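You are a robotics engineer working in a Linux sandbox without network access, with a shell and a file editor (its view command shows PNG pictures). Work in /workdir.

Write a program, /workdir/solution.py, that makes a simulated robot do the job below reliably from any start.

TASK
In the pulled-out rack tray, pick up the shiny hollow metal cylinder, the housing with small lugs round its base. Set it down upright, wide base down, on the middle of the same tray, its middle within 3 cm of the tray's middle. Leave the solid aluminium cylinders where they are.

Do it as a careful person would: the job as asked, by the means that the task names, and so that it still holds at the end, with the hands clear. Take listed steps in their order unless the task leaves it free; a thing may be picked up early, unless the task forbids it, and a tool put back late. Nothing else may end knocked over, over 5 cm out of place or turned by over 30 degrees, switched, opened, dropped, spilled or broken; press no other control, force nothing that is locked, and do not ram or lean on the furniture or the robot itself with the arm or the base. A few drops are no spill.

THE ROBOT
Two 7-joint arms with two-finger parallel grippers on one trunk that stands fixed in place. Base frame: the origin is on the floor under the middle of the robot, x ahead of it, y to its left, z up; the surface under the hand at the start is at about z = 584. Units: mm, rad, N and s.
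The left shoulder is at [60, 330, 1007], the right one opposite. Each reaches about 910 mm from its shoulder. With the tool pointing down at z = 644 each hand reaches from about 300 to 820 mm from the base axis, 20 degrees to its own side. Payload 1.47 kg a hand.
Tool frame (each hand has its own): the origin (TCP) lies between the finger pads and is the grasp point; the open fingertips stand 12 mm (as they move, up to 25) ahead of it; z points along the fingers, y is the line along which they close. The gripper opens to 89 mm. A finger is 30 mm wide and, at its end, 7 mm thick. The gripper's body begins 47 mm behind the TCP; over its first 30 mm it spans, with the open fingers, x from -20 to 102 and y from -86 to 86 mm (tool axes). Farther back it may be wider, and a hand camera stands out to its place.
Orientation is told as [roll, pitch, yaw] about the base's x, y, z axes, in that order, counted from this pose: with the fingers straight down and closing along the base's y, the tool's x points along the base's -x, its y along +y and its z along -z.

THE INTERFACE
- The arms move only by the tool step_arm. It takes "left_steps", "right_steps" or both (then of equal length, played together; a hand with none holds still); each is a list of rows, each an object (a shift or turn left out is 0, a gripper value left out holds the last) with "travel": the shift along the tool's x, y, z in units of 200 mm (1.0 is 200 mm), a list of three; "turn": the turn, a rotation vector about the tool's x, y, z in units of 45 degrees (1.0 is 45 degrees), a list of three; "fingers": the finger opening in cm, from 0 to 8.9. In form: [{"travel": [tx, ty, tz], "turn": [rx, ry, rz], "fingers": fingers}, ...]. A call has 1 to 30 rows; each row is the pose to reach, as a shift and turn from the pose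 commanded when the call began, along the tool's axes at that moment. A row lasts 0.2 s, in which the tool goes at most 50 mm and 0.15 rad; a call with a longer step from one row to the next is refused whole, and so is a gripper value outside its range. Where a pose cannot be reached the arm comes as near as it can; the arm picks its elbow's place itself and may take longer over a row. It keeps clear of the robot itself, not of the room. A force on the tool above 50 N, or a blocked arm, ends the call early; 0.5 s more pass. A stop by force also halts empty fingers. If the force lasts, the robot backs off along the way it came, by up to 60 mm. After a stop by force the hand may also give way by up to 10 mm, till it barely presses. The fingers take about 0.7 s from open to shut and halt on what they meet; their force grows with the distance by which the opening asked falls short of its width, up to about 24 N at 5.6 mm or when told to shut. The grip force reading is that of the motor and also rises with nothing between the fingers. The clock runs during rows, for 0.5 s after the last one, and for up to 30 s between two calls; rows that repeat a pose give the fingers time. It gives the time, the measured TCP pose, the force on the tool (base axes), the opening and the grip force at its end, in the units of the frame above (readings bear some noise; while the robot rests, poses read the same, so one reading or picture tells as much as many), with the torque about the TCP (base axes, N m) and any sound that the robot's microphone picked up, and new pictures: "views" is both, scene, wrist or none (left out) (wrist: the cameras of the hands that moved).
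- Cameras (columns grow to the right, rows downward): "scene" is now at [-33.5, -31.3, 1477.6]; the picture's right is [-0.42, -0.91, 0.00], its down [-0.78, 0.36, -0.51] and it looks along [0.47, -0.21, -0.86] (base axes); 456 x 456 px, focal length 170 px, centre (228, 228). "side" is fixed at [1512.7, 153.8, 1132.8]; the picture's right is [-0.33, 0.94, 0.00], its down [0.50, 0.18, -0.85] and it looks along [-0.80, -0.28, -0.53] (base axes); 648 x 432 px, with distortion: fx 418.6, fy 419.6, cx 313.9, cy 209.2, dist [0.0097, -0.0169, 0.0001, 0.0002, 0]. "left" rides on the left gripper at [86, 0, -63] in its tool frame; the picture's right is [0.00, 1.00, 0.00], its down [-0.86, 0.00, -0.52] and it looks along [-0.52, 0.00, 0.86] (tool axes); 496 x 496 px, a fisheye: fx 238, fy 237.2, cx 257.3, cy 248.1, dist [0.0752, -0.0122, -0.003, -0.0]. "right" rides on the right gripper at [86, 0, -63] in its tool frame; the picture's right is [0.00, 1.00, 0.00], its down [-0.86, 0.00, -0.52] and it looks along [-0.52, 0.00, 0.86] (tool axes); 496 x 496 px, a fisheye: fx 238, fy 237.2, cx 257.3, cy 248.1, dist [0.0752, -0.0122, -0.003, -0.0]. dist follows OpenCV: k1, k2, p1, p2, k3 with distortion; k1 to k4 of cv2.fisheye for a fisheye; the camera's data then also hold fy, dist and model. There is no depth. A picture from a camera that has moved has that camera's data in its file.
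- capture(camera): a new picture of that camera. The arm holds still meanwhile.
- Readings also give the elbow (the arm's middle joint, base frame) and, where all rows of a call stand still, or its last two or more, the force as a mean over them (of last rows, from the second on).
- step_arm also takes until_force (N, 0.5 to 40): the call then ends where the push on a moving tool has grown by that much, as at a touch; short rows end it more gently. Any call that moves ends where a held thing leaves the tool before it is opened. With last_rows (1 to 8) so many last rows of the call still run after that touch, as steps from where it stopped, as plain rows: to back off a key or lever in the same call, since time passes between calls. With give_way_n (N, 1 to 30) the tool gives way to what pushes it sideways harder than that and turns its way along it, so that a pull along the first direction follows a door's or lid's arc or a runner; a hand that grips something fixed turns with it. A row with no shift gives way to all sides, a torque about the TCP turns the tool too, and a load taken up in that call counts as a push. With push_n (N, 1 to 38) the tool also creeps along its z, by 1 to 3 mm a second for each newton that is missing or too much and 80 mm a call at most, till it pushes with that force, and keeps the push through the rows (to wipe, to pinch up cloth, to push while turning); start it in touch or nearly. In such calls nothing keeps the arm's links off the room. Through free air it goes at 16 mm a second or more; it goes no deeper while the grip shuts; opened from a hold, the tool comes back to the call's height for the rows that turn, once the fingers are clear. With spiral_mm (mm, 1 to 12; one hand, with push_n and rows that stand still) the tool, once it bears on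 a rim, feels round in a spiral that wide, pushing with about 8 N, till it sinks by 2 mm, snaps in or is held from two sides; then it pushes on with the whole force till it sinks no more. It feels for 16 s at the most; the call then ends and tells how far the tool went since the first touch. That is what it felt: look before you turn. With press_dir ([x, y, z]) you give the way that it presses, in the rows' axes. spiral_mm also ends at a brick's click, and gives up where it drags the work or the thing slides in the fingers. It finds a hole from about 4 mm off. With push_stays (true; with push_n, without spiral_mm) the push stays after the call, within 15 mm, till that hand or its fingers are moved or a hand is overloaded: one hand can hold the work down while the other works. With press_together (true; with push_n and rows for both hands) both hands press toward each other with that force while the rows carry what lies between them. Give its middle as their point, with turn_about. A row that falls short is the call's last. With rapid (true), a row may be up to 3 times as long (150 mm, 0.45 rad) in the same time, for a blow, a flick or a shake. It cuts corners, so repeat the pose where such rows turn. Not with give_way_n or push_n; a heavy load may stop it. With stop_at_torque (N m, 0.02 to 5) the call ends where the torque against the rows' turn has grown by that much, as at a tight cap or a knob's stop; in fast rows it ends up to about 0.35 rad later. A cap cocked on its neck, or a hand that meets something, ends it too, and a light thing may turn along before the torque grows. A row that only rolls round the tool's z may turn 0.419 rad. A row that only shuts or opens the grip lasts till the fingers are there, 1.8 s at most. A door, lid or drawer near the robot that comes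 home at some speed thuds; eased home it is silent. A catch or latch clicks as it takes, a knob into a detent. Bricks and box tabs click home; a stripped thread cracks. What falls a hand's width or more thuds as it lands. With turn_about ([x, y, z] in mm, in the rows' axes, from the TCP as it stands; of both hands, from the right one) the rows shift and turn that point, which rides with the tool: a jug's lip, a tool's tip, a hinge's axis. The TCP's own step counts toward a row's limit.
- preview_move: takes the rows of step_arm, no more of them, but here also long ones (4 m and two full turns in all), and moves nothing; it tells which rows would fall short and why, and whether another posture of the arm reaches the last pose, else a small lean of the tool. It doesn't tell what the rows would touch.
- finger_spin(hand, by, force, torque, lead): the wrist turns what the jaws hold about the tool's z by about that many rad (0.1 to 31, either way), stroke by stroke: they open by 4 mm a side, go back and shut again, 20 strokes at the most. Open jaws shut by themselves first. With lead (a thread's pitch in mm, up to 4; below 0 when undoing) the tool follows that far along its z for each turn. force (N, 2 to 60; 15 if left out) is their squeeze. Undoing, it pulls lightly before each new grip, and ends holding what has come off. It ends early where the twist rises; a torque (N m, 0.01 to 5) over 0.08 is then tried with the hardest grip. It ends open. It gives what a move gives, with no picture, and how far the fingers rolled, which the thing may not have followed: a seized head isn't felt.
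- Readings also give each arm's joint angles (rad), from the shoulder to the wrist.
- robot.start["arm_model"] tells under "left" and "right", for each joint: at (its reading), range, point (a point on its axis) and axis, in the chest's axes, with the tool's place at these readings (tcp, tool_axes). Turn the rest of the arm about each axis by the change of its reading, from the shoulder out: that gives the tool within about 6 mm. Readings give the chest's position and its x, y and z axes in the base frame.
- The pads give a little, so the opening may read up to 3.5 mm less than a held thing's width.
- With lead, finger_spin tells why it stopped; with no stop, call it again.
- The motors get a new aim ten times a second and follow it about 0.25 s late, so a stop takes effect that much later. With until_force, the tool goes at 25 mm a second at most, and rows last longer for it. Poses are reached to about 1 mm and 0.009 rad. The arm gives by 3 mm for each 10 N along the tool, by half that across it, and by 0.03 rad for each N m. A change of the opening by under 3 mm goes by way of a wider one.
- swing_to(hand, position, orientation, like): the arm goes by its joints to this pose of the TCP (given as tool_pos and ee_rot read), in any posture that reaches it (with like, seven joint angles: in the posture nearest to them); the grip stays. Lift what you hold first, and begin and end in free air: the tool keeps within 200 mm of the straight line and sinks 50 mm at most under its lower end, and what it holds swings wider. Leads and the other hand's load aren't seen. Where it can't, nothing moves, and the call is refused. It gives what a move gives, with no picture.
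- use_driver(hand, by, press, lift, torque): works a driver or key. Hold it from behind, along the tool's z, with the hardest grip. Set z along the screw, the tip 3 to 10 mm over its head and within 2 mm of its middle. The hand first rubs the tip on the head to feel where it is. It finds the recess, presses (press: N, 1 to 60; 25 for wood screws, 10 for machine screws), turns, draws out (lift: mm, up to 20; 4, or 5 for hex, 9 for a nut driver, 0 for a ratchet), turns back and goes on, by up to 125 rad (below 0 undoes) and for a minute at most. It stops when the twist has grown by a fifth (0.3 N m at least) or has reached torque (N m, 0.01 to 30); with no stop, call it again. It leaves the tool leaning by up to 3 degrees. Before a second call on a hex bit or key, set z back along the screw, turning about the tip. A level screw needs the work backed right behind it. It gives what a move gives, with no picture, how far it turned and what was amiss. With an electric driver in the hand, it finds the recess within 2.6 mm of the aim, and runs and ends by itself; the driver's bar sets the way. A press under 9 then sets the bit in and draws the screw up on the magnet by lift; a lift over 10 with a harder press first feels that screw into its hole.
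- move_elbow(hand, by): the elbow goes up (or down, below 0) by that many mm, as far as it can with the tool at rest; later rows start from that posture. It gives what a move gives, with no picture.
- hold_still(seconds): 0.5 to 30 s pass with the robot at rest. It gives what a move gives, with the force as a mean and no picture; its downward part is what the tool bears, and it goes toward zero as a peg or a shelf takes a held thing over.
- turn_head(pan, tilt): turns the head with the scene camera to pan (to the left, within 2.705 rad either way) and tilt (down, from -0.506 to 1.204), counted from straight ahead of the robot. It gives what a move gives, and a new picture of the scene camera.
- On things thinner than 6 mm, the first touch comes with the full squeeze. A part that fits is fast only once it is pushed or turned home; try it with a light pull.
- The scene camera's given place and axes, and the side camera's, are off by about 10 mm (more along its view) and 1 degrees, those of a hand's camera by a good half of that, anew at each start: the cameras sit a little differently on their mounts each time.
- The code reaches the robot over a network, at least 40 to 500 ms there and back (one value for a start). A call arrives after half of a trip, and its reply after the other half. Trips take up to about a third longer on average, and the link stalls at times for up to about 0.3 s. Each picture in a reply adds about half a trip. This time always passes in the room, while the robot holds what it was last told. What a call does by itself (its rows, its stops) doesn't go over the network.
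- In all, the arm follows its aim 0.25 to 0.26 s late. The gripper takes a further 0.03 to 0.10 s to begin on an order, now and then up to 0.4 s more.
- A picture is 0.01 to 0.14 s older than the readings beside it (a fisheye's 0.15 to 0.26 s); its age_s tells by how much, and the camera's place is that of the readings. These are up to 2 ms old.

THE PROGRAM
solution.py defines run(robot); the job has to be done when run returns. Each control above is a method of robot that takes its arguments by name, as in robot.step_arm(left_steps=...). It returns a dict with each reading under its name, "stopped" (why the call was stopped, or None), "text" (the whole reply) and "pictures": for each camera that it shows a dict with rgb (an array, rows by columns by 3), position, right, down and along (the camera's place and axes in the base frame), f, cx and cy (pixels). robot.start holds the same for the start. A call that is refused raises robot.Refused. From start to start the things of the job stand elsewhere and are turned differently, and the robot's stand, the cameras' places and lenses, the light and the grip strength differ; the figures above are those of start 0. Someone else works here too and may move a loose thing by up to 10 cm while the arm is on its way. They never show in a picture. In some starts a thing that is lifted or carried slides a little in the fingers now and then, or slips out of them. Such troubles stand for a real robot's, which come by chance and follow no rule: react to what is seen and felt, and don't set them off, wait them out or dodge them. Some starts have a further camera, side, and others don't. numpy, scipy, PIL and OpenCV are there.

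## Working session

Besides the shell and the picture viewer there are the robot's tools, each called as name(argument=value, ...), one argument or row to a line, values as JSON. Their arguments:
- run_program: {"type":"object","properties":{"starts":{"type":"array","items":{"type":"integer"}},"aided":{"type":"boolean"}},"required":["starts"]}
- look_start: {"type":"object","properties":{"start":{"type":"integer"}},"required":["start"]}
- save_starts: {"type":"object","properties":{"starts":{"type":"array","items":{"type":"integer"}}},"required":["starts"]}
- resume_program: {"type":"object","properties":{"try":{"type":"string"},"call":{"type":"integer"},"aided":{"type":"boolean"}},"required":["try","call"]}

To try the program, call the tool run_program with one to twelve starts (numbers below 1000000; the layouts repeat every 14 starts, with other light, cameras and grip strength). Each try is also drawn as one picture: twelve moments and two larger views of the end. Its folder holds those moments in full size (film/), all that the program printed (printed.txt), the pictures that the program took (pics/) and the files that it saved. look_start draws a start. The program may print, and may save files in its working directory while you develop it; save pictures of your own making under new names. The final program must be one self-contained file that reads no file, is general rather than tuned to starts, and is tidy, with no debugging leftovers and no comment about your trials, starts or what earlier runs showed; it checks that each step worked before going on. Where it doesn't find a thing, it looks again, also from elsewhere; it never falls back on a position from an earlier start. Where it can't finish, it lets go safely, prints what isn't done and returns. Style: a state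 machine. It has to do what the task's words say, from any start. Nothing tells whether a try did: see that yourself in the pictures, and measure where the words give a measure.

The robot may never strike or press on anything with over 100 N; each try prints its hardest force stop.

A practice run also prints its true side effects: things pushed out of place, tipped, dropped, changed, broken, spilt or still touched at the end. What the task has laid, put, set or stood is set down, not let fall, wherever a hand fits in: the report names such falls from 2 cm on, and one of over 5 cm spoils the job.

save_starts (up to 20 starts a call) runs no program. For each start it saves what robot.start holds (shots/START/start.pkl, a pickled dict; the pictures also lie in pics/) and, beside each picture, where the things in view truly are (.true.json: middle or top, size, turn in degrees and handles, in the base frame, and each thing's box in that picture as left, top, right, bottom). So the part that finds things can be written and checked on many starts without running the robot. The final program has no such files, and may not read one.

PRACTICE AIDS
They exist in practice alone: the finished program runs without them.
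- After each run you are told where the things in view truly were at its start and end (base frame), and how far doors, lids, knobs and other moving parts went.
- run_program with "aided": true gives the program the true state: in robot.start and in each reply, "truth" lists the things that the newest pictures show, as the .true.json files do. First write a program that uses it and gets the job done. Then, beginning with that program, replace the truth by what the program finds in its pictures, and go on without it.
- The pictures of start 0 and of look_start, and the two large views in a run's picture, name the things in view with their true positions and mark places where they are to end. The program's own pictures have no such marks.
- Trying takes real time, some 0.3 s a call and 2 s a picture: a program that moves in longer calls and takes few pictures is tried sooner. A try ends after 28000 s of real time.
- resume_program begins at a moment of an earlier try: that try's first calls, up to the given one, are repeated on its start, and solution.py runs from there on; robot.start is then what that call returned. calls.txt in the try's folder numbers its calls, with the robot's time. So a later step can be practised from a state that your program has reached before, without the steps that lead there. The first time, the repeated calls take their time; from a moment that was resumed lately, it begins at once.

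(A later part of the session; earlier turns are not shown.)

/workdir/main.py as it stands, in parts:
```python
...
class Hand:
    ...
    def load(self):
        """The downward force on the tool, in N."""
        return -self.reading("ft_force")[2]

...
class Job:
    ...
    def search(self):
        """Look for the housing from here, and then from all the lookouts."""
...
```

```bash
cd /workdir; for s in 5 7 3; do echo == $s; sed 's/housing Housing.*//; s/F \[[^]]*\] open [0-9.]* [0-9.]* //' runs/006_start$s/trace.txt | grep -v score | cut -c1-200; done
```

```text
== 5
PARK housing None middle None z 584.0
   4.6 15  [480.2 260.1 890.    0.    0. ] q [0.2, -0.06, -0.04, 2.31, -0.0, 0.89, -2.98] elb [97, 325, 1305] 
SURVEY housing None middle None z 584.0
   7.3 10  [ 429.8 -292.9  864.3   10.1    0. ] q [-0.83, -0.32, 0.93, 2.52, 0.33, 0.84, 2.81] elb [50, -258, 1295] 
   10.8 13  [ 700.7 -294.9  863.     9.9  -19.8] q [-0.06, 0.45, 0.11, 1.84, 0.01, 0.51, 2.99] elb [236, -335, 1248] 
   14.8 16  [ 689.1 -296.3  822.7   95.4   -1.6] q [-0.22, 0.71, 0.36, 1.47, -0.24, 1.01, 1.66] elb [285, -360, 1196] 
   18.3 15  [ 679.9 -297.2  784.1  175.1   15.2] q [-0.41, 0.64, 0.51, 1.84, -0.65, 0.54, 0.59] elb [264, -394, 1213] 
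   22.6 17  [ 500.2 -295.6  805.5   80.3   14.9] q [-0.09, 0.22, 0.27, 2.24, -0.41, 0.83, 2.22] elb [172, -326, 1284] 
LOOKOUT ROUNDS
   27.0 11  [ 399.8 -255.5  844.1   29.9   19.9] q [-0.0, 0.04, 0.27, 2.32, -0.11, 1.13, 2.96] elb [123, -318, 1299] 
   30.8 16  [ 760.4 -255.6  882.6   15.3  -24.8] q [0.0, 0.59, 0.11, 1.61, 0.03, 0.52, 2.93] elb [264, -324, 1222] 
   34.5 16  [ 720.4 -254.   845.3   99.6   -0.4] q [-0.11, 0.82, 0.35, 1.21, -0.27, 1.16, 1.65] elb [310, -338, 1170] 
   37.9 14  [ 560.3 -256.4  844.4  175.     0.1] q [-0.51, 0.33, 0.7, 2.05, -0.29, 0.86, 0.44] elb [193, -366, 1269] 
   40.4 10  [ 760.  -294.4  844.   150.6   24.8] q [-0.12, 0.7, 0.29, 1.52, -0.7, 0.69, 1.08] elb [287, -344, 1199] 
   45.7 24  [ 659.1 -214.7  904.7   14.8  -25.2] q [0.04, 0.26, 0.14, 2.05, 0.0, 0.4, 3.06] elb [185, -317, 1275] 
   49.1 14  [ 380.3 -334.4  785.2   59.6   15. ] q [-0.06, -0.04, 0.17, 2.64, -0.31, 0.72, 2.46] elb [103, -326, 1305] 
   51.4 9  [ 480.  -195.2  783.4   30.4   15.2] q [0.12, 0.37, 0.23, 2.07, -0.16, 0.97, 3.06] elb [211, -301, 1259] 
   53.6 8  [ 429.2 -294.8  864.9    9.8    0.2] q [-0.04, -0.19, 0.13, 2.53, 0.04, 0.81, 3.03] elb [56, -323, 1306] 
   56.7 13  [ 700.1 -296.3  865.    10.   -20.3] q [-0.04, 0.44, 0.09, 1.85, 0.01, 0.5, 3.0] elb [232, -333, 1250] 
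   60.5 16  [ 688.4 -295.4  824.1   95.8   -2.2] q [-0.2, 0.7, 0.32, 1.46, -0.2, 1.02, 1.63] elb [284, -356, 1200] 
   64.0 15  [ 680.5 -295.6  783.9  175.1   15.1] q [-0.38, 0.64, 0.48, 1.84, -0.61, 0.53, 0.57] elb [264, -383, 1215] 
   68.0 17  [ 500.8 -294.5  805.3   80.1   14.8] q [-0.05, 0.22, 0.24, 2.24, -0.4, 0.82, 2.22] elb [174, -324, 1280] 
TEST 510 35 126.70758801374242
   70.5 10  [ 570.2 -295.1  733.5  126.8   15. ] q [-0.1, 0.48, 0.21, 2.16, -0.74, 0.48, 1.66] elb [241, -338, 1241] 
   73.2 10  [ 569.3 -296.2  633.4  126.8   15. ] q [0.01, 0.75, 0.06, 2.05, -0.94, 0.32, 1.87] elb [301, -326, 1184] 
   75.3 8  [ 569.2 -296.2  670.3  126.7   15.1] q [-0.03, 0.65, 0.11, 2.1, -0.88, 0.37, 1.8] elb [278, -329, 1208] 
   80.6 17 until_force [ 663.8 -288.2  675.2  188.9   15.8] q [-0.36, 0.86, 0.39, 1.85, -0.84, 0.3, 0.5] elb [307, -400, 1163] stopped in row 10 (right hand): the arm was blocked; the commanded pos
   82.5 7  [ 663.6 -288.1  734.4  188.9   15.8] q [-0.45, 0.73, 0.51, 1.91, -0.74, 0.39, 0.41] elb [280, -403, 1196] 
TEST 545 35 157.2733484589076
   84.7 8  [ 605.1 -295.8  735.2  157.2   15. ] q [-0.21, 0.53, 0.26, 2.11, -0.74, 0.36, 1.08] elb [252, -357, 1231] 
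   87.2 10  [ 605.3 -294.8  631.8  157.2   15. ] q [-0.05, 0.81, 0.06, 1.99, -0.95, 0.17, 1.3] elb [308, -341, 1171] 
   89.4 8  [ 605.5 -294.8  670.7  157.2   15. ] q [-0.12, 0.7, 0.14, 2.05, -0.88, 0.23, 1.22] elb [288, -349, 1194] 
   93.4 13 until_force [ 669.1 -285.6  677.   195.7   15.7] q [-0.38, 0.87, 0.42, 1.83, -0.78, 0.31, 0.32] elb [304, -403, 1160] stopped in row 7 (right hand): the arm was blocked (forearm on somethi
   95.4 7  [ 669.2 -285.1  734.5  195.6   15.4] q [-0.46, 0.75, 0.53, 1.88, -0.69, 0.41, 0.24] elb [281, -407, 1188] 
TEST 575 35 183.50313553683486
   96.9 5  [ 635.3 -296.1  734.8  183.9   15.3] q [-0.4, 0.63, 0.43, 2.03, -0.7, 0.33, 0.49] elb [265, -393, 1214] 
   99.5 10  [ 634.2 -294.4  631.8  183.3   15.1] q [-0.23, 0.88, 0.21, 1.91, -0.86, 0.15, 0.67] elb [312, -377, 1151] 
   101.6 8  [ 634.3 -295.1  670.8  183.3   14.9] q [-0.29, 0.78, 0.29, 1.96, -0.81, 0.23, 0.61] elb [296, -382, 1177] 
   104.3 10 until_force [ 665.5 -289.   677.4  198.7   15.5] q [-0.36, 0.85, 0.39, 1.85, -0.68, 0.29, 0.18] elb [304, -402, 1163] stopped in row 3 (right hand): the arm was blocked (forearm on somethi
   106.3 7  [ 665.  -288.5  735.   198.7   15.5] q [-0.44, 0.73, 0.5, 1.9, -0.6, 0.38, 0.12] elb [276, -410, 1199] 
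TEST 605 35 209.7567252895018
   107.3 5  [ 665.1 -289.7  734.8  202.9   15.4] q [-0.48, 0.74, 0.53, 1.9, -0.6, 0.4, 0.03] elb [281, -411, 1194] stopped in row 3 (right hand): the arm was blocked (forearm on somethi
!!!! stopped in row 3 (right hand): the arm was blocked (forearm on something outside); the commanded pose is now the measured one
== 7
PARK housing None middle None z 584.0
   4.7 15  [481.4 260.4 890.3  -0.1   0. ] q [0.05, -0.06, 0.11, 2.31, 0.01, 0.89, -2.98] elb [96, 323, 1300] 
SURVEY housing None middle None z 584.0
   7.5 10  [ 429.6 -297.3  863.1   10.    -0.1] q [-0.88, -0.33, 0.96, 2.52, 0.37, 0.84, 2.77] elb [50, -254, 1293] 
   11.1 13  [ 699.6 -300.4  864.6   10.2  -19.6] q [-0.09, 0.45, 0.14, 1.84, -0.03, 0.52, 3.01] elb [236, -339, 1248] 
   15.1 16  [ 690.6 -300.8  822.3   95.4   -1.8] q [-0.26, 0.72, 0.39, 1.46, -0.26, 1.02, 1.66] elb [284, -370, 1198] 
   18.7 15  [ 680.  -301.1  784.1  175.4   15. ] q [-0.45, 0.66, 0.55, 1.84, -0.68, 0.55, 0.59] elb [267, -399, 1212] 
   23.0 17  [ 500.6 -298.2  803.8   79.9   15.1] q [-0.13, 0.23, 0.31, 2.24, -0.44, 0.82, 2.25] elb [175, -330, 1281] 
LOOKOUT ROUNDS
   27.4 11  [ 398.5 -256.5  844.8   29.9   19.9] q [-0.05, 0.03, 0.32, 2.32, -0.1, 1.13, 2.95] elb [124, -316, 1298] 
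   31.2 16  [ 761.6 -254.9  882.5   15.   -24.8] q [0.02, 0.59, 0.09, 1.6, 0.06, 0.52, 2.92] elb [265, -324, 1223] 
   35.0 16  [ 720.2 -256.2  844.5   99.8    0.1] q [-0.07, 0.81, 0.29, 1.22, -0.23, 1.15, 1.62] elb [308, -332, 1175] 
   38.4 14  [ 559.9 -259.2  844.6  175.2    0.2] q [-0.46, 0.31, 0.63, 2.06, -0.24, 0.84, 0.4] elb [192, -360, 1274] 
   41.0 10  [ 760.1 -296.1  843.2  150.3   24.9] q [-0.1, 0.7, 0.26, 1.52, -0.69, 0.68, 1.08] elb [287, -339, 1199] 
   46.4 24  [ 658.8 -214.   904.8   14.6  -25.3] q [0.1, 0.26, 0.09, 2.05, 0.04, 0.4, 3.04] elb [184, -311, 1276] 
   50.0 14  [ 380.6 -337.6  786.9   60.1   15.3] q [-0.01, -0.04, 0.1, 2.63, -0.32, 0.73, 2.44] elb [99, -326, 1302] 
   52.4 9  [ 479.2 -198.4  781.9   30.    15. ] q [0.1, 0.37, 0.24, 2.08, -0.17, 0.96, 3.07] elb [209, -299, 1260] 
   54.5 8  [ 429.6 -295.7  865.     9.8   -0.2] q [-0.05, -0.2, 0.14, 2.53, 0.04, 0.8, 3.03] elb [54, -322, 1303] 
   57.8 13  [ 701.4 -296.7  863.1   10.   -19.9] q [-0.05, 0.45, 0.1, 1.84, 0.01, 0.5, 2.99] elb [235, -332, 1246] 
   61.5 16  [ 689.8 -295.7  821.7   95.9   -1.6] q [-0.2, 0.71, 0.33, 1.46, -0.22, 1.01, 1.64] elb [289, -358, 1200] 
   65.1 15  [ 679.9 -296.1  784.1  175.2   14.9] q [-0.4, 0.64, 0.5, 1.84, -0.62, 0.53, 0.56] elb [265, -388, 1216] 
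   69.1 17  [ 499.8 -296.1  805.5   79.6   15.2] q [-0.05, 0.22, 0.24, 2.24, -0.41, 0.83, 2.24] elb [173, -321, 1280] 
TEST 510 35 126.49945253904315
   71.7 10  [ 570.7 -295.6  733.9  126.7   14.9] q [-0.14, 0.48, 0.25, 2.15, -0.76, 0.5, 1.68] elb [243, -343, 1244] 
   74.3 10  [ 569.7 -297.6  631.2  126.7   14.9] q [-0.02, 0.76, 0.09, 2.04, -0.98, 0.33, 1.9] elb [301, -332, 1183] 
   76.5 8  [ 569.  -296.7  670.6  126.6   15. ] q [-0.06, 0.65, 0.14, 2.1, -0.91, 0.39, 1.82] elb [276, -336, 1205] 
   81.7 17 until_force [ 662.2 -287.2  678.4  187.6   15.8] q [-0.38, 0.85, 0.42, 1.85, -0.89, 0.32, 0.56] elb [303, -404, 1164] stopped in row 10 (right hand): the arm was blocked (forearm on someth
   83.7 7  [ 661.2 -287.6  733.7  187.6   15.6] q [-0.47, 0.73, 0.53, 1.91, -0.79, 0.41, 0.47] elb [275, -410, 1195] 
TEST 545 35 157.07848999661235
   85.9 8  [ 604.8 -296.9  734.5  157.    15.3] q [-0.26, 0.54, 0.3, 2.11, -0.8, 0.35, 1.12] elb [251, -364, 1232] 
   88.5 10  [ 605.3 -293.5  632.5  156.9   15. ] q [-0.1, 0.81, 0.11, 1.98, -1.01, 0.2, 1.35] elb [308, -348, 1170] 
   90.7 8  [ 605.8 -295.2  669.4  156.9   15. ] q [-0.16, 0.71, 0.18, 2.03, -0.94, 0.26, 1.26] elb [291, -358, 1195] 
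   94.4 13 until_force [ 657.7 -290.8  674.7  189.7   15.2] q [-0.37, 0.84, 0.39, 1.87, -0.83, 0.3, 0.47] elb [305, -401, 1164] stopped in row 6 (right hand): the arm was blocked (forearm on somethi
   96.4 7  [ 657.4 -290.5  734.2  189.7   15.4] q [-0.46, 0.71, 0.51, 1.93, -0.73, 0.39, 0.39] elb [274, -408, 1200] 
TEST 575 35 183.31838283158504
   97.8 4  [ 635.6 -297.1  733.7  183.5   15. ] q [-0.43, 0.65, 0.46, 2.02, -0.73, 0.35, 0.52] elb [263, -401, 1212] 
   100.4 10  [ 633.1 -295.7  633.5  183.    14.8] q [-0.26, 0.88, 0.24, 1.91, -0.9, 0.18, 0.7] elb [313, -382, 1156] 
   102.6 8  [ 634.2 -296.2  669.4  183.    14.9] q [-0.32, 0.79, 0.32, 1.96, -0.85, 0.24, 0.64] elb [296, -390, 1178] 
   105.2 10 until_force [ 661.2 -288.3  677.2  197.3   15.2] q [-0.37, 0.85, 0.4, 1.86, -0.74, 0.29, 0.26] elb [300, -401, 1164] stopped in row 3 (right hand): the arm was blocked (forearm on somethi
   107.2 7  [ 660.9 -289.   734.4  197.1   15.3] q [-0.47, 0.73, 0.52, 1.91, -0.65, 0.39, 0.18] elb [276, -411, 1198] 
TEST 605 35 209.5810844600706
   109.1 5  [ 664.7 -278.7  742.   203.9   16.1] q [-0.43, 0.71, 0.5, 1.91, -0.56, 0.37, 0.0] elb [274, -402, 1199] stopped in row 3 (right hand): the arm was blocked (forearm on somethi
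!!!! stopped in row 3 (right hand): the arm was blocked (forearm on something outside); the commanded pose is now the measured one
== 3
PARK housing None middle None z 584.0
   4.1 12  [479.4 260.3 890.4  -0.1   0. ] q [-0.12, -0.07, 0.28, 2.31, 0.02, 0.89, -3.0] elb [92, 319, 1301] 
SURVEY housing None middle None z 584.0
   6.6 9  [ 431.4 -290.3  863.5   10.     0. ] q [-1.23, -0.66, 1.28, 2.48, 0.75, 1.03, 2.5] elb [51, -158, 1247] 
   9.8 12  [ 698.4 -295.   864.9    9.9  -19.8] q [-2.22, -0.77, 2.06, 1.77, 1.03, 0.81, 2.38] elb [231, -183, 1200] 
   13.8 16  [ 689.6 -293.   822.3   95.9   -2.2] q [-2.53, -0.86, 2.32, 1.43, 0.7, 1.15, 1.14] elb [282, -221, 1172] 
   17.3 15  [ 679.9 -290.5  784.4  175.1   15. ] q [-2.53, -0.67, 2.56, 1.84, 0.56, 0.52, -0.2] elb [254, -230, 1211] 
   21.6 17  [ 499.  -297.7  802.7   79.9   14.6] q [-1.71, -0.7, 1.84, 2.24, 0.59, 0.87, 1.5] elb [139, -136, 1220] 
LOOKOUT ROUNDS
   26.1 11  [ 401.1 -256.   845.3   29.9   20. ] q [-1.43, -0.82, 1.55, 2.26, 0.65, 1.36, 2.3] elb [78, -112, 1205] 
   29.9 16  [ 759.2 -255.   882.8   15.3  -24.7] q [-2.26, -0.97, 1.98, 1.52, 1.25, 0.94, 2.32] elb [258, -164, 1154] 
   33.6 16  [ 720.2 -255.4  846.1   99.6    0. ] q [-2.48, -1.04, 2.13, 1.17, 0.86, 1.34, 1.13] elb [296, -202, 1130] 
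   37.0 14  [ 560.1 -255.9  843.6  175.2    0.3] q [-2.02, -0.48, 2.08, 2.04, 0.53, 0.92, -0.14] elb [171, -205, 1255] 
   39.6 10  [ 758.3 -295.5  844.4  150.1   24.6] q [-2.31, -0.98, 2.14, 1.52, 0.76, 0.71, 0.24] elb [268, -166, 1148] 
   45.0 24  [ 661.7 -215.3  907.    15.1  -25.2] q [-1.81, -0.82, 1.76, 1.93, 1.24, 0.87, 2.3] elb [166, -130, 1200] 
   48.3 14  [ 380.1 -334.6  784.1   59.6   15.2] q [-1.38, -0.8, 1.58, 2.59, 0.77, 0.92, 1.64] elb [73, -115, 1211] 
   50.7 9  [ 479.1 -193.8  783.4   30.2   14.8] q [-1.68, -0.96, 1.84, 2.02, 0.87, 1.28, 2.34] elb [138, -91, 1164] 
   52.9 8  [ 429.7 -295.4  868.4    9.8    0.1] q [-1.33, -0.87, 1.29, 2.45, 0.91, 1.2, 2.36] elb [56, -109, 1206] 
   56.1 13  [ 700.4 -296.5  862.4   10.   -19.7] q [-2.14, -0.94, 1.89, 1.75, 1.23, 0.96, 2.31] elb [236, -151, 1167] 
   59.9 16  [ 690.2 -295.4  822.6   96.    -1.9] q [-2.43, -0.98, 2.11, 1.41, 0.89, 1.25, 1.06] elb [284, -196, 1149] 
   63.4 15  [ 680.1 -296.6  785.1  174.9   15.1] q [-2.34, -0.79, 2.31, 1.82, 0.87, 0.63, -0.39] elb [251, -192, 1190] 
   67.4 17  [ 501.1 -295.3  805.1   80.3   15.2] q [-1.65, -0.96, 1.72, 2.2, 0.83, 1.03, 1.33] elb [132, -89, 1167] 
TEST 510 35 126.65855422307006
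   70.0 10  [ 568.  -294.2  734.6  126.2   14.9] q [-1.94, -0.88, 2.11, 2.14, 0.96, 0.59, 0.49] elb [192, -119, 1175] 
   72.6 10  [ 570.8 -297.5  632.4  126.6   14.9] q [-2.13, -1.08, 2.36, 2.02, 1.17, 0.45, 0.38] elb [239, -118, 1114] 
   74.8 8  [ 570.2 -296.7  671.4  126.6   14.9] q [-2.07, -0.99, 2.28, 2.07, 1.08, 0.5, 0.42] elb [224, -120, 1137] 
   81.0 13 until_force [ 699.6 -295.3  671.4  178.3   14.9] q [-2.52, -1.04, 2.51, 1.64, 1.03, 0.52, -0.54] elb [298, -195, 1121] 
   83.0 7  [ 698.8 -294.4  734.5  178.1   15.1] q [-2.46, -0.9, 2.43, 1.71, 0.95, 0.59, -0.49] elb [278, -194, 1158] 
TEST 545 35 157.22744201156252
   84.9 7  [ 604.  -296.   735.3  157.2   15. ] q [-2.15, -0.79, 2.27, 2.08, 1.01, 0.47, -0.16] elb [220, -159, 1187] 
   87.5 10  [ 605.5 -295.1  632.6  157.2   15. ] q [-2.34, -1.0, 2.53, 1.95, 1.23, 0.32, -0.31] elb [270, -158, 1128] 
   89.7 8  [ 605.7 -296.1  671.1  157.2   15.1] q [-2.29, -0.9, 2.46, 2.01, 1.13, 0.36, -0.25] elb [252, -160, 1157] 
   94.5 9 until_force [ 696.5 -293.6  671.9  178.4   14.8] q [-2.52, -1.02, 2.52, 1.66, 1.03, 0.51, -0.55] elb [299, -196, 1122] 
   96.5 7  [ 696.9 -294.3  733.7  178.4   15.2] q [-2.44, -0.91, 2.42, 1.72, 0.96, 0.59, -0.5] elb [276, -196, 1154] 
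TEST 575 35 183.45960952854506
   98.3 6  [ 633.2 -293.9  736.2  183.3   14.8] q [-2.38, -0.73, 2.45, 1.99, 1.0, 0.47, -0.68] elb [245, -199, 1199] 
   100.9 10  [ 636.1 -296.   632.5  183.4   15.1] q [-2.5, -0.98, 2.61, 1.85, 1.27, 0.36, -0.89] elb [286, -190, 1130] 
   103.1 8  [ 636.4 -297.2  671.5  183.4   15. ] q [-2.44, -0.9, 2.53, 1.91, 1.2, 0.42, -0.83] elb [277, -190, 1154] 
   106.7 7 until_force [ 698.  -293.7  670.9  178.5   15. ] q [-2.48, -1.06, 2.47, 1.65, 1.1, 0.54, -0.58] elb [297, -188, 1118] 
   108.9 8  [ 697.8 -295.8  734.   178.5   15. ] q [-2.41, -0.94, 2.36, 1.71, 1.02, 0.63, -0.53] elb [279, -183, 1148] 
TEST 605 35 209.71534565868782
   111.1 8  [ 665.6 -294.8  734.9  209.6   15.1] q [-2.53, -0.78, 2.5, 1.83, 1.02, 0.62, -1.18] elb [271, -219, 1185] 
   113.6 10  [ 665.5 -295.1  634.1  209.6   15.1] q [-2.57, -1.04, 2.56, 1.7, 1.29, 0.57, -1.35] elb [304, -202, 1116] 
   115.8 8  [ 664.8 -296.1  670.4  209.6   15.1] q [-2.52, -0.97, 2.5, 1.76, 1.24, 0.61, -1.32] elb [294, -201, 1139] 
   118.3 8 until_force [ 697.2 -294.6  670.7  178.1   14.9] q [-2.42, -1.1, 2.38, 1.64, 1.2, 0.61, -0.61] elb [294, -175, 1105] 
   120.5 8  [ 697.1 -294.9  736.6  178.2   14.9] q [-2.35, -0.99, 2.27, 1.7, 1.11, 0.7, -0.56] elb [276, -171, 1142] 
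```

View /workdir/runs/006_start5/film.png

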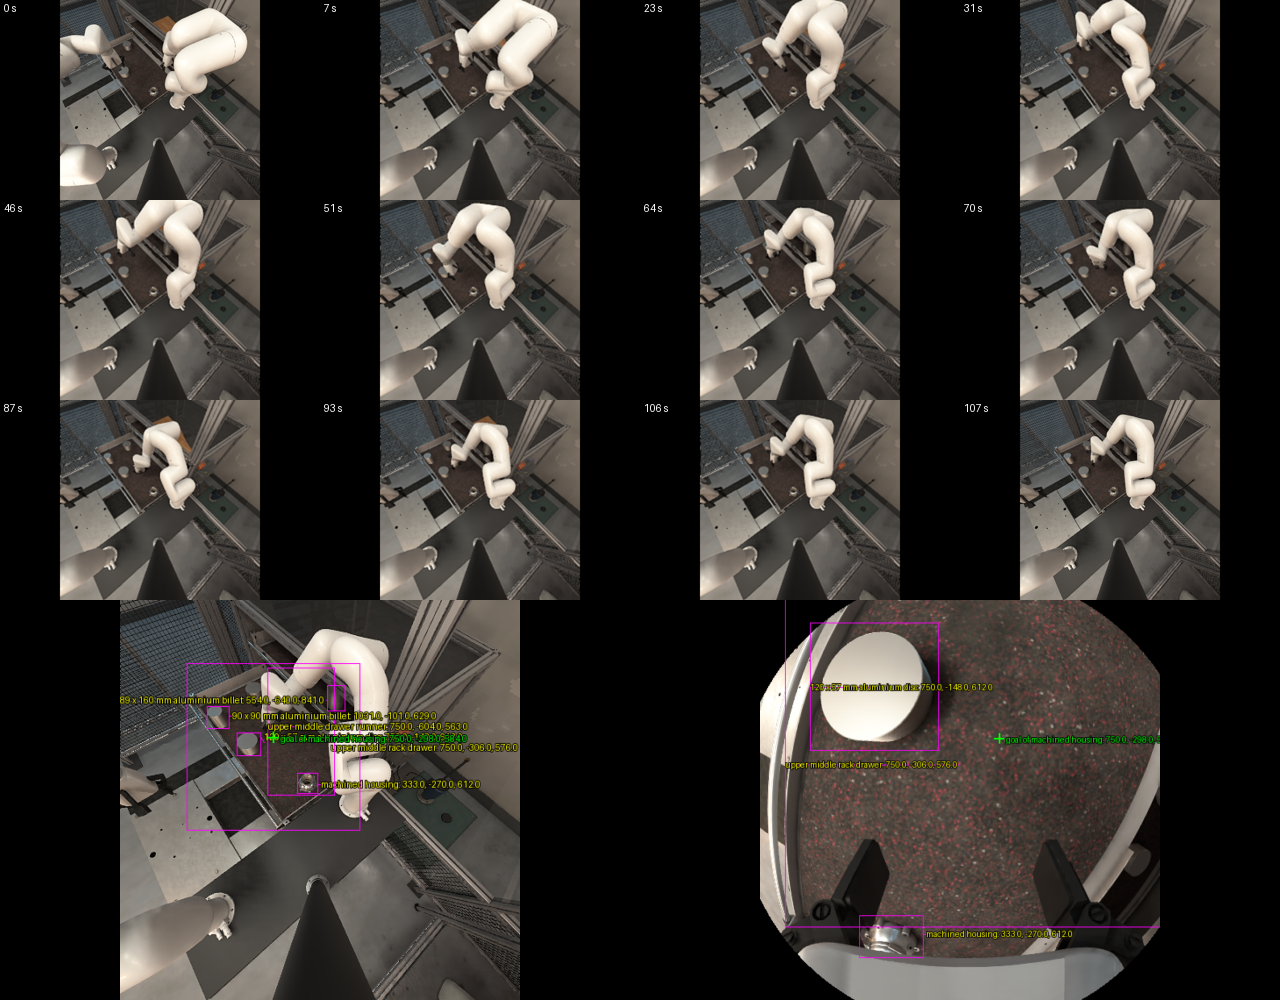

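```bash
cd /workdir; python3 - <<'EOF'
import pickle,numpy as np,json,glob
for s in range(20):
    d=pickle.load(open(f'shots/{s}/start.pkl','rb'))
    t=None
    for f in glob.glob(f'shots/{s}/**/*.true.json',recursive=True):
        j=json.load(open(f))
        it=j if isinstance(j,list) else j.get('things',j)
        for o in it:
            if 'tray' in str(o.get('name','')): t=o.get('top')
    print(s,t,d['right_tool_pos'],d['right_ee_rot'],np.round(d['right_joint angles'],2),d['right_elbow'],'L',d['left_tool_pos'])
for j in d['arm_model']['right'] if isinstance(d['arm_model']['right'],list) else d['arm_model']['right'].items(): print(j)
EOF
for s in 1 2 3 4 5 6 7 8 9 10 11 12; do echo -n "$s: "; grep '^go' runs/004_start$s/printed.txt | sed -n '2,5p' | sed 's/.*elb//' | tr '\n' ' '; echo; done
```

```text
0 [700.0, -298.0, 584.0] [368.4, -430.7, 840.4] [0.0, 0.0, 0.0] [-1.18 -0.42  0.91  2.71  0.49  0.76  2.46] [66.0, -230.3, 1288.1] L [510.8, -20.2, 823.4]
1 [700.0, -348.0, 584.0] [378.3, -484.0, 843.4] [0.0, 0.0, 0.0] [-1.18 -0.24  0.74  2.62  0.25  0.71  2.5 ] [82.5, -286.2, 1303.3] L [529.9, -67.3, 926.3]
2 [750.0, -298.0, 584.0] [343.4, -408.9, 828.7] [0.0, 0.0, 0.0] [-1.06 -0.5   0.87  2.81  0.57  0.76  2.45] [40.6, -210.5, 1282.1] L [529.6, -69.0, 925.9]
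3 [700.0, -298.0, 584.0] [294.3, -357.0, 919.1] [0.0, 0.0, 0.0] [-0.94 -1.1   0.72  2.8   0.64  1.36  2.42] [-55.2, -113.3, 1174.9] L [462.7, 9.2, 846.7]
4 [750.0, -298.0, 584.0] [368.3, -440.4, 841.9] [0.0, 0.0, 0.0] [-1.2  -0.4   0.89  2.7   0.46  0.76  2.45] [67.0, -235.0, 1288.1] L [515.6, -41.2, 925.9]
5 [750.0, -298.0, 584.0] [340.2, -449.4, 850.9] [0.0, 0.0, -0.002] [-0.97 -0.45  0.6   2.77  0.35  0.78  2.47] [35.9, -241.5, 1290.8] L [527.3, -85.1, 920.3]
6 [700.0, -298.0, 584.0] [346.7, -399.2, 858.2] [0.002, -0.002, 0.0] [-1.12 -0.68  0.92  2.76  0.66  0.95  2.39] [28.9, -171.9, 1255.3] L [583.9, -0.2, 877.4]
7 [750.0, -298.0, 584.0] [307.0, -437.0, 845.4] [0.0, 0.0, 0.0] [-0.93 -0.59  0.59  2.88  0.44  0.82  2.41] [6.3, -210.8, 1274.6] L [525.2, -95.5, 893.8]
8 [800.0, -298.0, 584.0] [346.1, -307.3, 874.9] [0.0, -0.002, 0.0] [-1.   -0.98  1.04  2.73  0.87  1.22  2.52] [-24.4, -111.7, 1191.5] L [526.0, 40.5, 884.6]
9 [700.0, -298.0, 584.0] [341.9, -312.2, 850.9] [0.0, 0.0, 0.0] [-0.97 -0.9   1.08  2.78  0.88  1.1   2.53] [-23.2, -128.0, 1209.9] L [462.7, -2.1, 859.6]
10 [700.0, -248.0, 584.0] [491.2, -325.0, 855.1] [0.0, -0.002, 0.0] [-1.67 -0.68  1.59  2.29  0.82  1.02  2.55] [131.1, -150.5, 1237.1] L [601.7, 77.8, 852.8]
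11 [800.0, -248.0, 584.0] [359.3, -345.9, 830.8] [0.0, 0.0, 0.0] [-0.9  -0.51  0.93  2.79  0.6   0.77  2.65] [22.4, -213.7, 1275.5] L [529.1, 72.9, 902.0]
12 [750.0, -298.0, 584.0] [357.9, -293.3, 843.4] [0.0, 0.0, 0.0] [-0.98 -0.81  1.15  2.74  0.88  1.03  2.6 ] [-8.8, -136.9, 1224.9] L [508.3, 5.8, 891.3]
13 [700.0, -248.0, 584.0] [357.5, -293.8, 837.6] [0.002, -0.002, 0.0] [-0.99 -0.8   1.17  2.74  0.9   1.01  2.58] [-6.2, -137.7, 1225.7] L [462.7, -7.5, 912.8]
14 [700.0, -298.0, 584.0] [354.9, -370.9, 819.8] [0.0, 0.0, -0.001] [-0.98 -0.47  0.93  2.81  0.58  0.72  2.58] [38.2, -219.5, 1282.4] L [552.6, -70.7, 893.4]
15 [700.0, -348.0, 584.0] [331.2, -418.8, 878.1] [0.0, 0.0, 0.0] [-1.09 -0.72  0.78  2.77  0.58  1.01  2.36] [18.7, -169.0, 1249.8] L [528.1, -11.2, 858.3]
16 [750.0, -298.0, 584.0] [359.4, -358.1, 888.3] [0.0, 0.0, 0.0] [-0.92 -0.68  0.81  2.7   0.56  1.02  2.59] [-3.2, -181.1, 1257.7] L [529.2, -72.4, 889.7]
17 [700.0, -298.0, 584.0] [341.2, -370.0, 895.4] [0.0, 0.0, 0.0] [-0.95 -0.78  0.78  2.74  0.59  1.1   2.51] [-15.0, -160.3, 1241.2] L [528.9, -72.1, 926.0]
18 [750.0, -298.0, 584.0] [388.1, -425.0, 915.7] [0.0, 0.0, 0.0] [-1.18 -0.56  0.84  2.54  0.48  1.05  2.47] [49.5, -194.5, 1273.3] L [513.2, -56.1, 926.1]
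19 [750.0, -298.0, 584.0] [414.0, -428.9, 882.3] [0.0, 0.0, 0.0] [-1.15 -0.34  0.86  2.52  0.34  0.87  2.61] [71.2, -259.0, 1293.9] L [529.2, -72.3, 910.6]
('at', [-1.1479, -0.33475, 0.86359, 2.52532, 0.33475, 0.86638, 2.60787])
('range', [[-3.05433, 3.05433], [-2.02458, 2.05949], [-3.05433, 3.05433], [-0.05236, 3.15905], [-3.05433, 3.05433], [-1.65806, 3.10669], [-3.05433, 3.05433]])
('point', [[60.0, -330.0, 0.0], [60.0, -330.0, 0.0], [20.5, -242.2, 276.7], [70.1, -255.2, 287.9], [348.6, -390.2, 122.0], [348.6, -390.2, 122.0], [414.1, -428.9, 25.1]])
('axis', [[0.0, 0.0, 1.0], [0.9119, 0.4103, 0.0], [-0.1348, 0.2996, 0.9445], [0.2979, 0.9214, -0.2497], [0.6562, -0.3876, -0.6474], [0.509, 0.8607, 0.0006], [0.0006, 0.0004, -1.0]])
('slides', [False, False, False, False, False, False, False])
('tcp', [414.2, -428.8, -124.7])
('tool_axes', [[-1.0, 0.0003, -0.0006], [0.0003, 1.0, 0.0004], [0.0006, 0.0004, -1.0]])
1:  [49.1, -245.5, 1292.2] None  [218.7, -232.9, 1235.8] None  [225.8, -269.6, 1249.0] None  [211.0, -263.9, 1251.6] None 
2:  [87.4, -236.7, 1287.1] None  [246.7, -197.9, 1196.3] None  [251.6, -231.9, 1213.5] None  [236.5, -242.9, 1230.3] None 
3:  [45.3, -143.6, 1236.1] None  [209.3, -161.5, 1199.4] None  [215.6, -202.8, 1225.6] None  [204.8, -243.7, 1252.2] None 
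4:  [91.2, -236.4, 1288.7] None  [244.0, -197.6, 1198.1] None  [255.0, -234.8, 1212.6] None  [240.4, -241.0, 1229.2] None 
5:  [93.1, -284.1, 1300.3] None  [247.8, -213.6, 1206.4] None  [254.1, -244.6, 1218.4] None  [238.0, -241.5, 1226.3] None 
6:  [41.3, -175.4, 1261.2] None  [209.5, -188.6, 1219.8] None  [214.9, -225.1, 1237.9] None  [209.5, -259.4, 1255.0] None 
7:  [93.1, -285.3, 1298.9] None  [248.7, -215.8, 1209.8] None  [255.0, -239.0, 1216.6] None  [237.2, -242.8, 1232.5] None 
8:  [143.5, -141.8, 1224.8] None  [283.0, -181.2, 1136.9] None  [289.7, -204.8, 1151.1] None  [271.7, -226.6, 1191.8] None 
9:  [45.8, -141.0, 1237.7] None  [209.3, -157.5, 1199.9] None  [216.9, -196.4, 1226.1] None  [206.4, -242.9, 1249.7] None 
10:  [28.2, -130.3, 1224.8] None  [193.6, -131.6, 1184.3] None  [206.9, -173.0, 1215.3] None  [195.7, -217.1, 1246.7] None 
11:  [129.4, -188.0, 1257.2] None  [277.3, -183.8, 1151.4] None  [281.9, -214.7, 1164.4] None  [264.9, -222.9, 1195.2] None 
12:  [93.9, -164.0, 1251.9] None  [244.2, -176.3, 1179.0] None  [251.2, -204.7, 1198.8] None  [238.4, -242.1, 1225.8] None 
```

```bash
cd /workdir; cat > dev/sw.py <<'EOF'
import re,sys,numpy as np
from scipy.spatial.transform import Rotation as R
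S=np.array([60,-330,1007.])
def sw(p,e):
    ax=R.from_euler('ZY',p[3:],degrees=True).as_matrix()@np.diag([-1,1,-1.])
    w=p[:3]-ax[:,2]*258-S; w/=np.linalg.norm(w)
    i=np.cross([0,0,1],w); i/=np.linalg.norm(i); e=e-S
    return np.degrees(np.arctan2(e@i,e@np.cross(w,i)))
for f in sys.argv[1:]:
    print('==',f)
    out=[]
    for l in open(f+'/trace.txt'):
        m=re.search(r'\[([^\]]*)\] F .* q (\[[^\]]*\]) elb (\[[^\]]*\]) ?(.*)',l)
        if not m:
            if l[0]!=' ': out.append('\n'+(l.split()[0] if 'housing' in l else l.strip()))
            continue
        p=np.array(m.group(1).split(),float); q=eval(m.group(2)); e=np.array(eval(m.group(3)),float)
        if e[1]>150: continue
        st=m.group(4); st=' **'+st[-45:]+'**' if st and 'changed' not in st else ''
        out.append(f'({p[0]:.0f},{p[1]:.0f},{p[2]:.0f},{p[3]:.0f}) sw{sw(p,e):.0f} y{e[1]:.0f} q6={q[5]}{st};')
    print(' '.join(out))
EOF
python3 dev/sw.py runs/006_start3 runs/005_start8 runs/005_start10 runs/005_start7
```

```text
== runs/006_start3

PARK 
SURVEY (431,-290,864,10) sw37 y-158 q6=1.03; (698,-295,865,10) sw42 y-183 q6=0.81; (690,-293,822,96) sw36 y-221 q6=1.15; (680,-290,784,175) sw23 y-230 q6=0.52; (499,-298,803,80) sw41 y-136 q6=0.87; 
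LOOKOUT ROUNDS (401,-256,845,30) sw49 y-112 q6=1.36; (759,-255,883,15) sw55 y-164 q6=0.94; (720,-255,846,100) sw50 y-202 q6=1.34; (560,-256,844,175) sw26 y-205 q6=0.92; (758,-296,844,150) sw49 y-166 q6=0.71; (662,-215,907,15) sw50 y-130 q6=0.87; (380,-335,784,60) sw46 y-115 q6=0.92; (479,-194,783,30) sw53 y-91 q6=1.28; (430,-295,868,10) sw50 y-109 q6=1.2; (700,-296,862,10) sw54 y-151 q6=0.96; (690,-295,823,96) sw47 y-196 q6=1.25; (680,-297,785,175) sw36 y-192 q6=0.63; (501,-295,805,80) sw56 y-89 q6=1.03; 
TEST 510 35 126.65855422307006 (568,-294,735,126) sw46 y-119 q6=0.59; (571,-298,632,127) sw48 y-118 q6=0.45; (570,-297,671,127) sw47 y-120 q6=0.5; (700,-295,671,178) sw39 y-195 q6=0.52; (699,-294,734,178) sw37 y-194 q6=0.59; 
TEST 545 35 157.22744201156252 (604,-296,735,157) sw39 y-159 q6=0.47; (606,-295,633,157) sw40 y-158 q6=0.32; (606,-296,671,157) sw38 y-160 q6=0.36; (696,-294,672,178) sw38 y-196 q6=0.51; (697,-294,734,178) sw37 y-196 q6=0.59; 
TEST 575 35 183.45960952854506 (633,-294,736,183) sw31 y-199 q6=0.47; (636,-296,632,183) sw36 y-190 q6=0.36; (636,-297,672,183) sw35 y-190 q6=0.42; (698,-294,671,178) sw41 y-188 q6=0.54; (698,-296,734,178) sw41 y-183 q6=0.63; 
TEST 605 35 209.71534565868782 (666,-295,735,210) sw31 y-219 q6=0.62; (666,-295,634,210) sw38 y-202 q6=0.57; (665,-296,670,210) sw38 y-201 q6=0.61; (697,-295,671,178) sw46 y-175 q6=0.61; (697,-295,737,178) sw45 y-171 q6=0.7;
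== runs/005_start8

PARK 
SURVEY (432,-290,863,10) sw44 y-130 q6=1.1; (697,-290,864,10) sw47 y-165 q6=0.87; (690,-296,822,96) sw42 y-208 q6=1.2; (680,-298,784,175) sw27 y-219 q6=0.56; (498,-302,805,80) sw47 y-116 q6=0.94; 
AIM (522,-250,734,74) sw51 y-95 q6=0.95; (523,-247,675,74) sw54 y-86 q6=0.86; (522,-248,734,73) sw52 y-91 q6=0.95; (451,-283,735,16) sw55 y-95 q6=1.2; (452,-282,674,15) sw57 y-89 q6=1.12; 
GRIP (452,-284,633,15) sw59 y-89 q6=1.07; (452,-284,634,15) sw59 y-85 q6=1.07; 
LIFT (451,-284,671,15) sw58 y-86 q6=1.12; 
CARRY (602,-290,670,112) sw51 y-116 q6=0.62; (794,-296,672,178) sw43 y-238 q6=0.68; 
SET_DOWN (793,-298,634,178) sw46 y-239 q6=0.65; (793,-298,634,178) sw45 y-244 q6=0.65; (793,-298,634,178) sw45 y-244 q6=0.66; (792,-298,734,178) sw44 y-229 q6=0.77; 
CHECK (792,-298,825,178) sw40 y-235 q6=0.9;
== runs/005_start10

PARK 
SURVEY (431,-254,864,10) sw42 y-139 q6=1.09; (699,-246,863,10) sw47 y-153 q6=0.86; (689,-249,823,96) sw41 y-195 q6=1.19; (681,-249,784,175) sw27 y-202 q6=0.55; (499,-245,804,80) sw46 y-111 q6=0.98; 
AIM (480,-155,737,127) sw38 y-115 q6=0.54; (480,-80,675,127) sw42 y-78 q6=0.54; 
GRIP (480,-80,634,126) sw43 y-67 q6=0.48; (480,-79,634,126) sw42 y-70 q6=0.48; 
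LIFT (480,-80,672,126) sw42 y-77 q6=0.55; 
CARRY (556,-144,670,133) sw42 y-96 q6=0.49 **and): the held thing left the tool; the comma**; 
RECOVER (556,-155,737,133) sw40 y-110 q6=0.6; (556,-154,737,133) sw40 y-110 q6=0.6; 
SEARCH 
AIM (536,-154,735,127) sw41 y-107 q6=0.61; (534,-132,675,127) sw43 y-86 q6=0.54; 
GRIP (537,-130,635,126) sw45 y-76 q6=0.5; (537,-130,635,126) sw45 y-75 q6=0.51; 
LIFT (538,-130,671,126) sw43 y-87 q6=0.55; 
CARRY (605,-180,672,157) sw34 y-135 q6=0.33 **and): the held thing left the tool; the comma**; 
RECOVER (603,-179,737,157) sw34 y-139 q6=0.44; (603,-179,737,157) sw34 y-139 q6=0.44; 
SEARCH 
AIM (588,-167,675,150) sw37 y-117 q6=0.38; 
GRIP (587,-166,633,150) sw37 y-116 q6=0.33; (587,-166,633,150) sw37 y-117 q6=0.33; 
LIFT (586,-166,672,150) sw37 y-122 q6=0.39; 
CARRY (695,-244,673,183) sw31 y-196 q6=0.44 **hand): the held thing left the tool; the comm**; 
RECOVER (695,-245,736,183) sw32 y-195 q6=0.54; (695,-245,736,183) sw30 y-199 q6=0.53; 
SEARCH 
AIM (675,-234,675,187) sw28 y-198 q6=0.4; 
GRIP (675,-235,634,186) sw33 y-186 q6=0.39; (676,-235,634,186) sw32 y-188 q6=0.39; 
LIFT (676,-234,672,186) sw32 y-186 q6=0.43; 
CARRY (695,-246,672,183) sw36 y-183 q6=0.48; 
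SET_DOWN (696,-246,635,183) sw37 y-186 q6=0.45; (697,-246,635,182) sw37 y-186 q6=0.45; (696,-245,635,182) sw36 y-187 q6=0.45; (697,-246,732,183) sw38 y-178 q6=0.59; 
CHECK (697,-246,826,182) sw33 y-193 q6=0.74;
== runs/005_start7

PARK 
SURVEY (430,-299,863,10) sw16 y-254 q6=0.84; (699,-300,864,10) sw-3 y-338 q6=0.51; (690,-300,822,96) sw-16 y-369 q6=1.02; (680,-299,784,175) sw-23 y-398 q6=0.55; (500,-298,804,80) sw-6 y-331 q6=0.83; 
AIM (368,-329,734,40) sw-3 y-332 q6=0.61; (372,-329,675,40) sw-6 y-341 q6=0.47; 
GRIP (374,-328,632,39) sw1 y-303 q6=0.32; (374,-328,634,39) sw1 y-304 q6=0.32; 
LIFT (374,-329,669,39) sw2 y-300 q6=0.41; 
CARRY (579,-310,671,104) sw-2 y-301 q6=0.48; (747,-294,672,178) sw-27 y-384 q6=0.5; 
SET_DOWN (749,-293,636,178) sw-27 y-379 q6=0.47; (749,-293,636,178) sw-27 y-378 q6=0.47; (748,-294,635,178) sw-27 y-379 q6=0.47; (748,-294,732,178) sw-26 y-386 q6=0.57; 
CHECK (749,-296,826,178) sw-25 y-388 q6=0.75;
```

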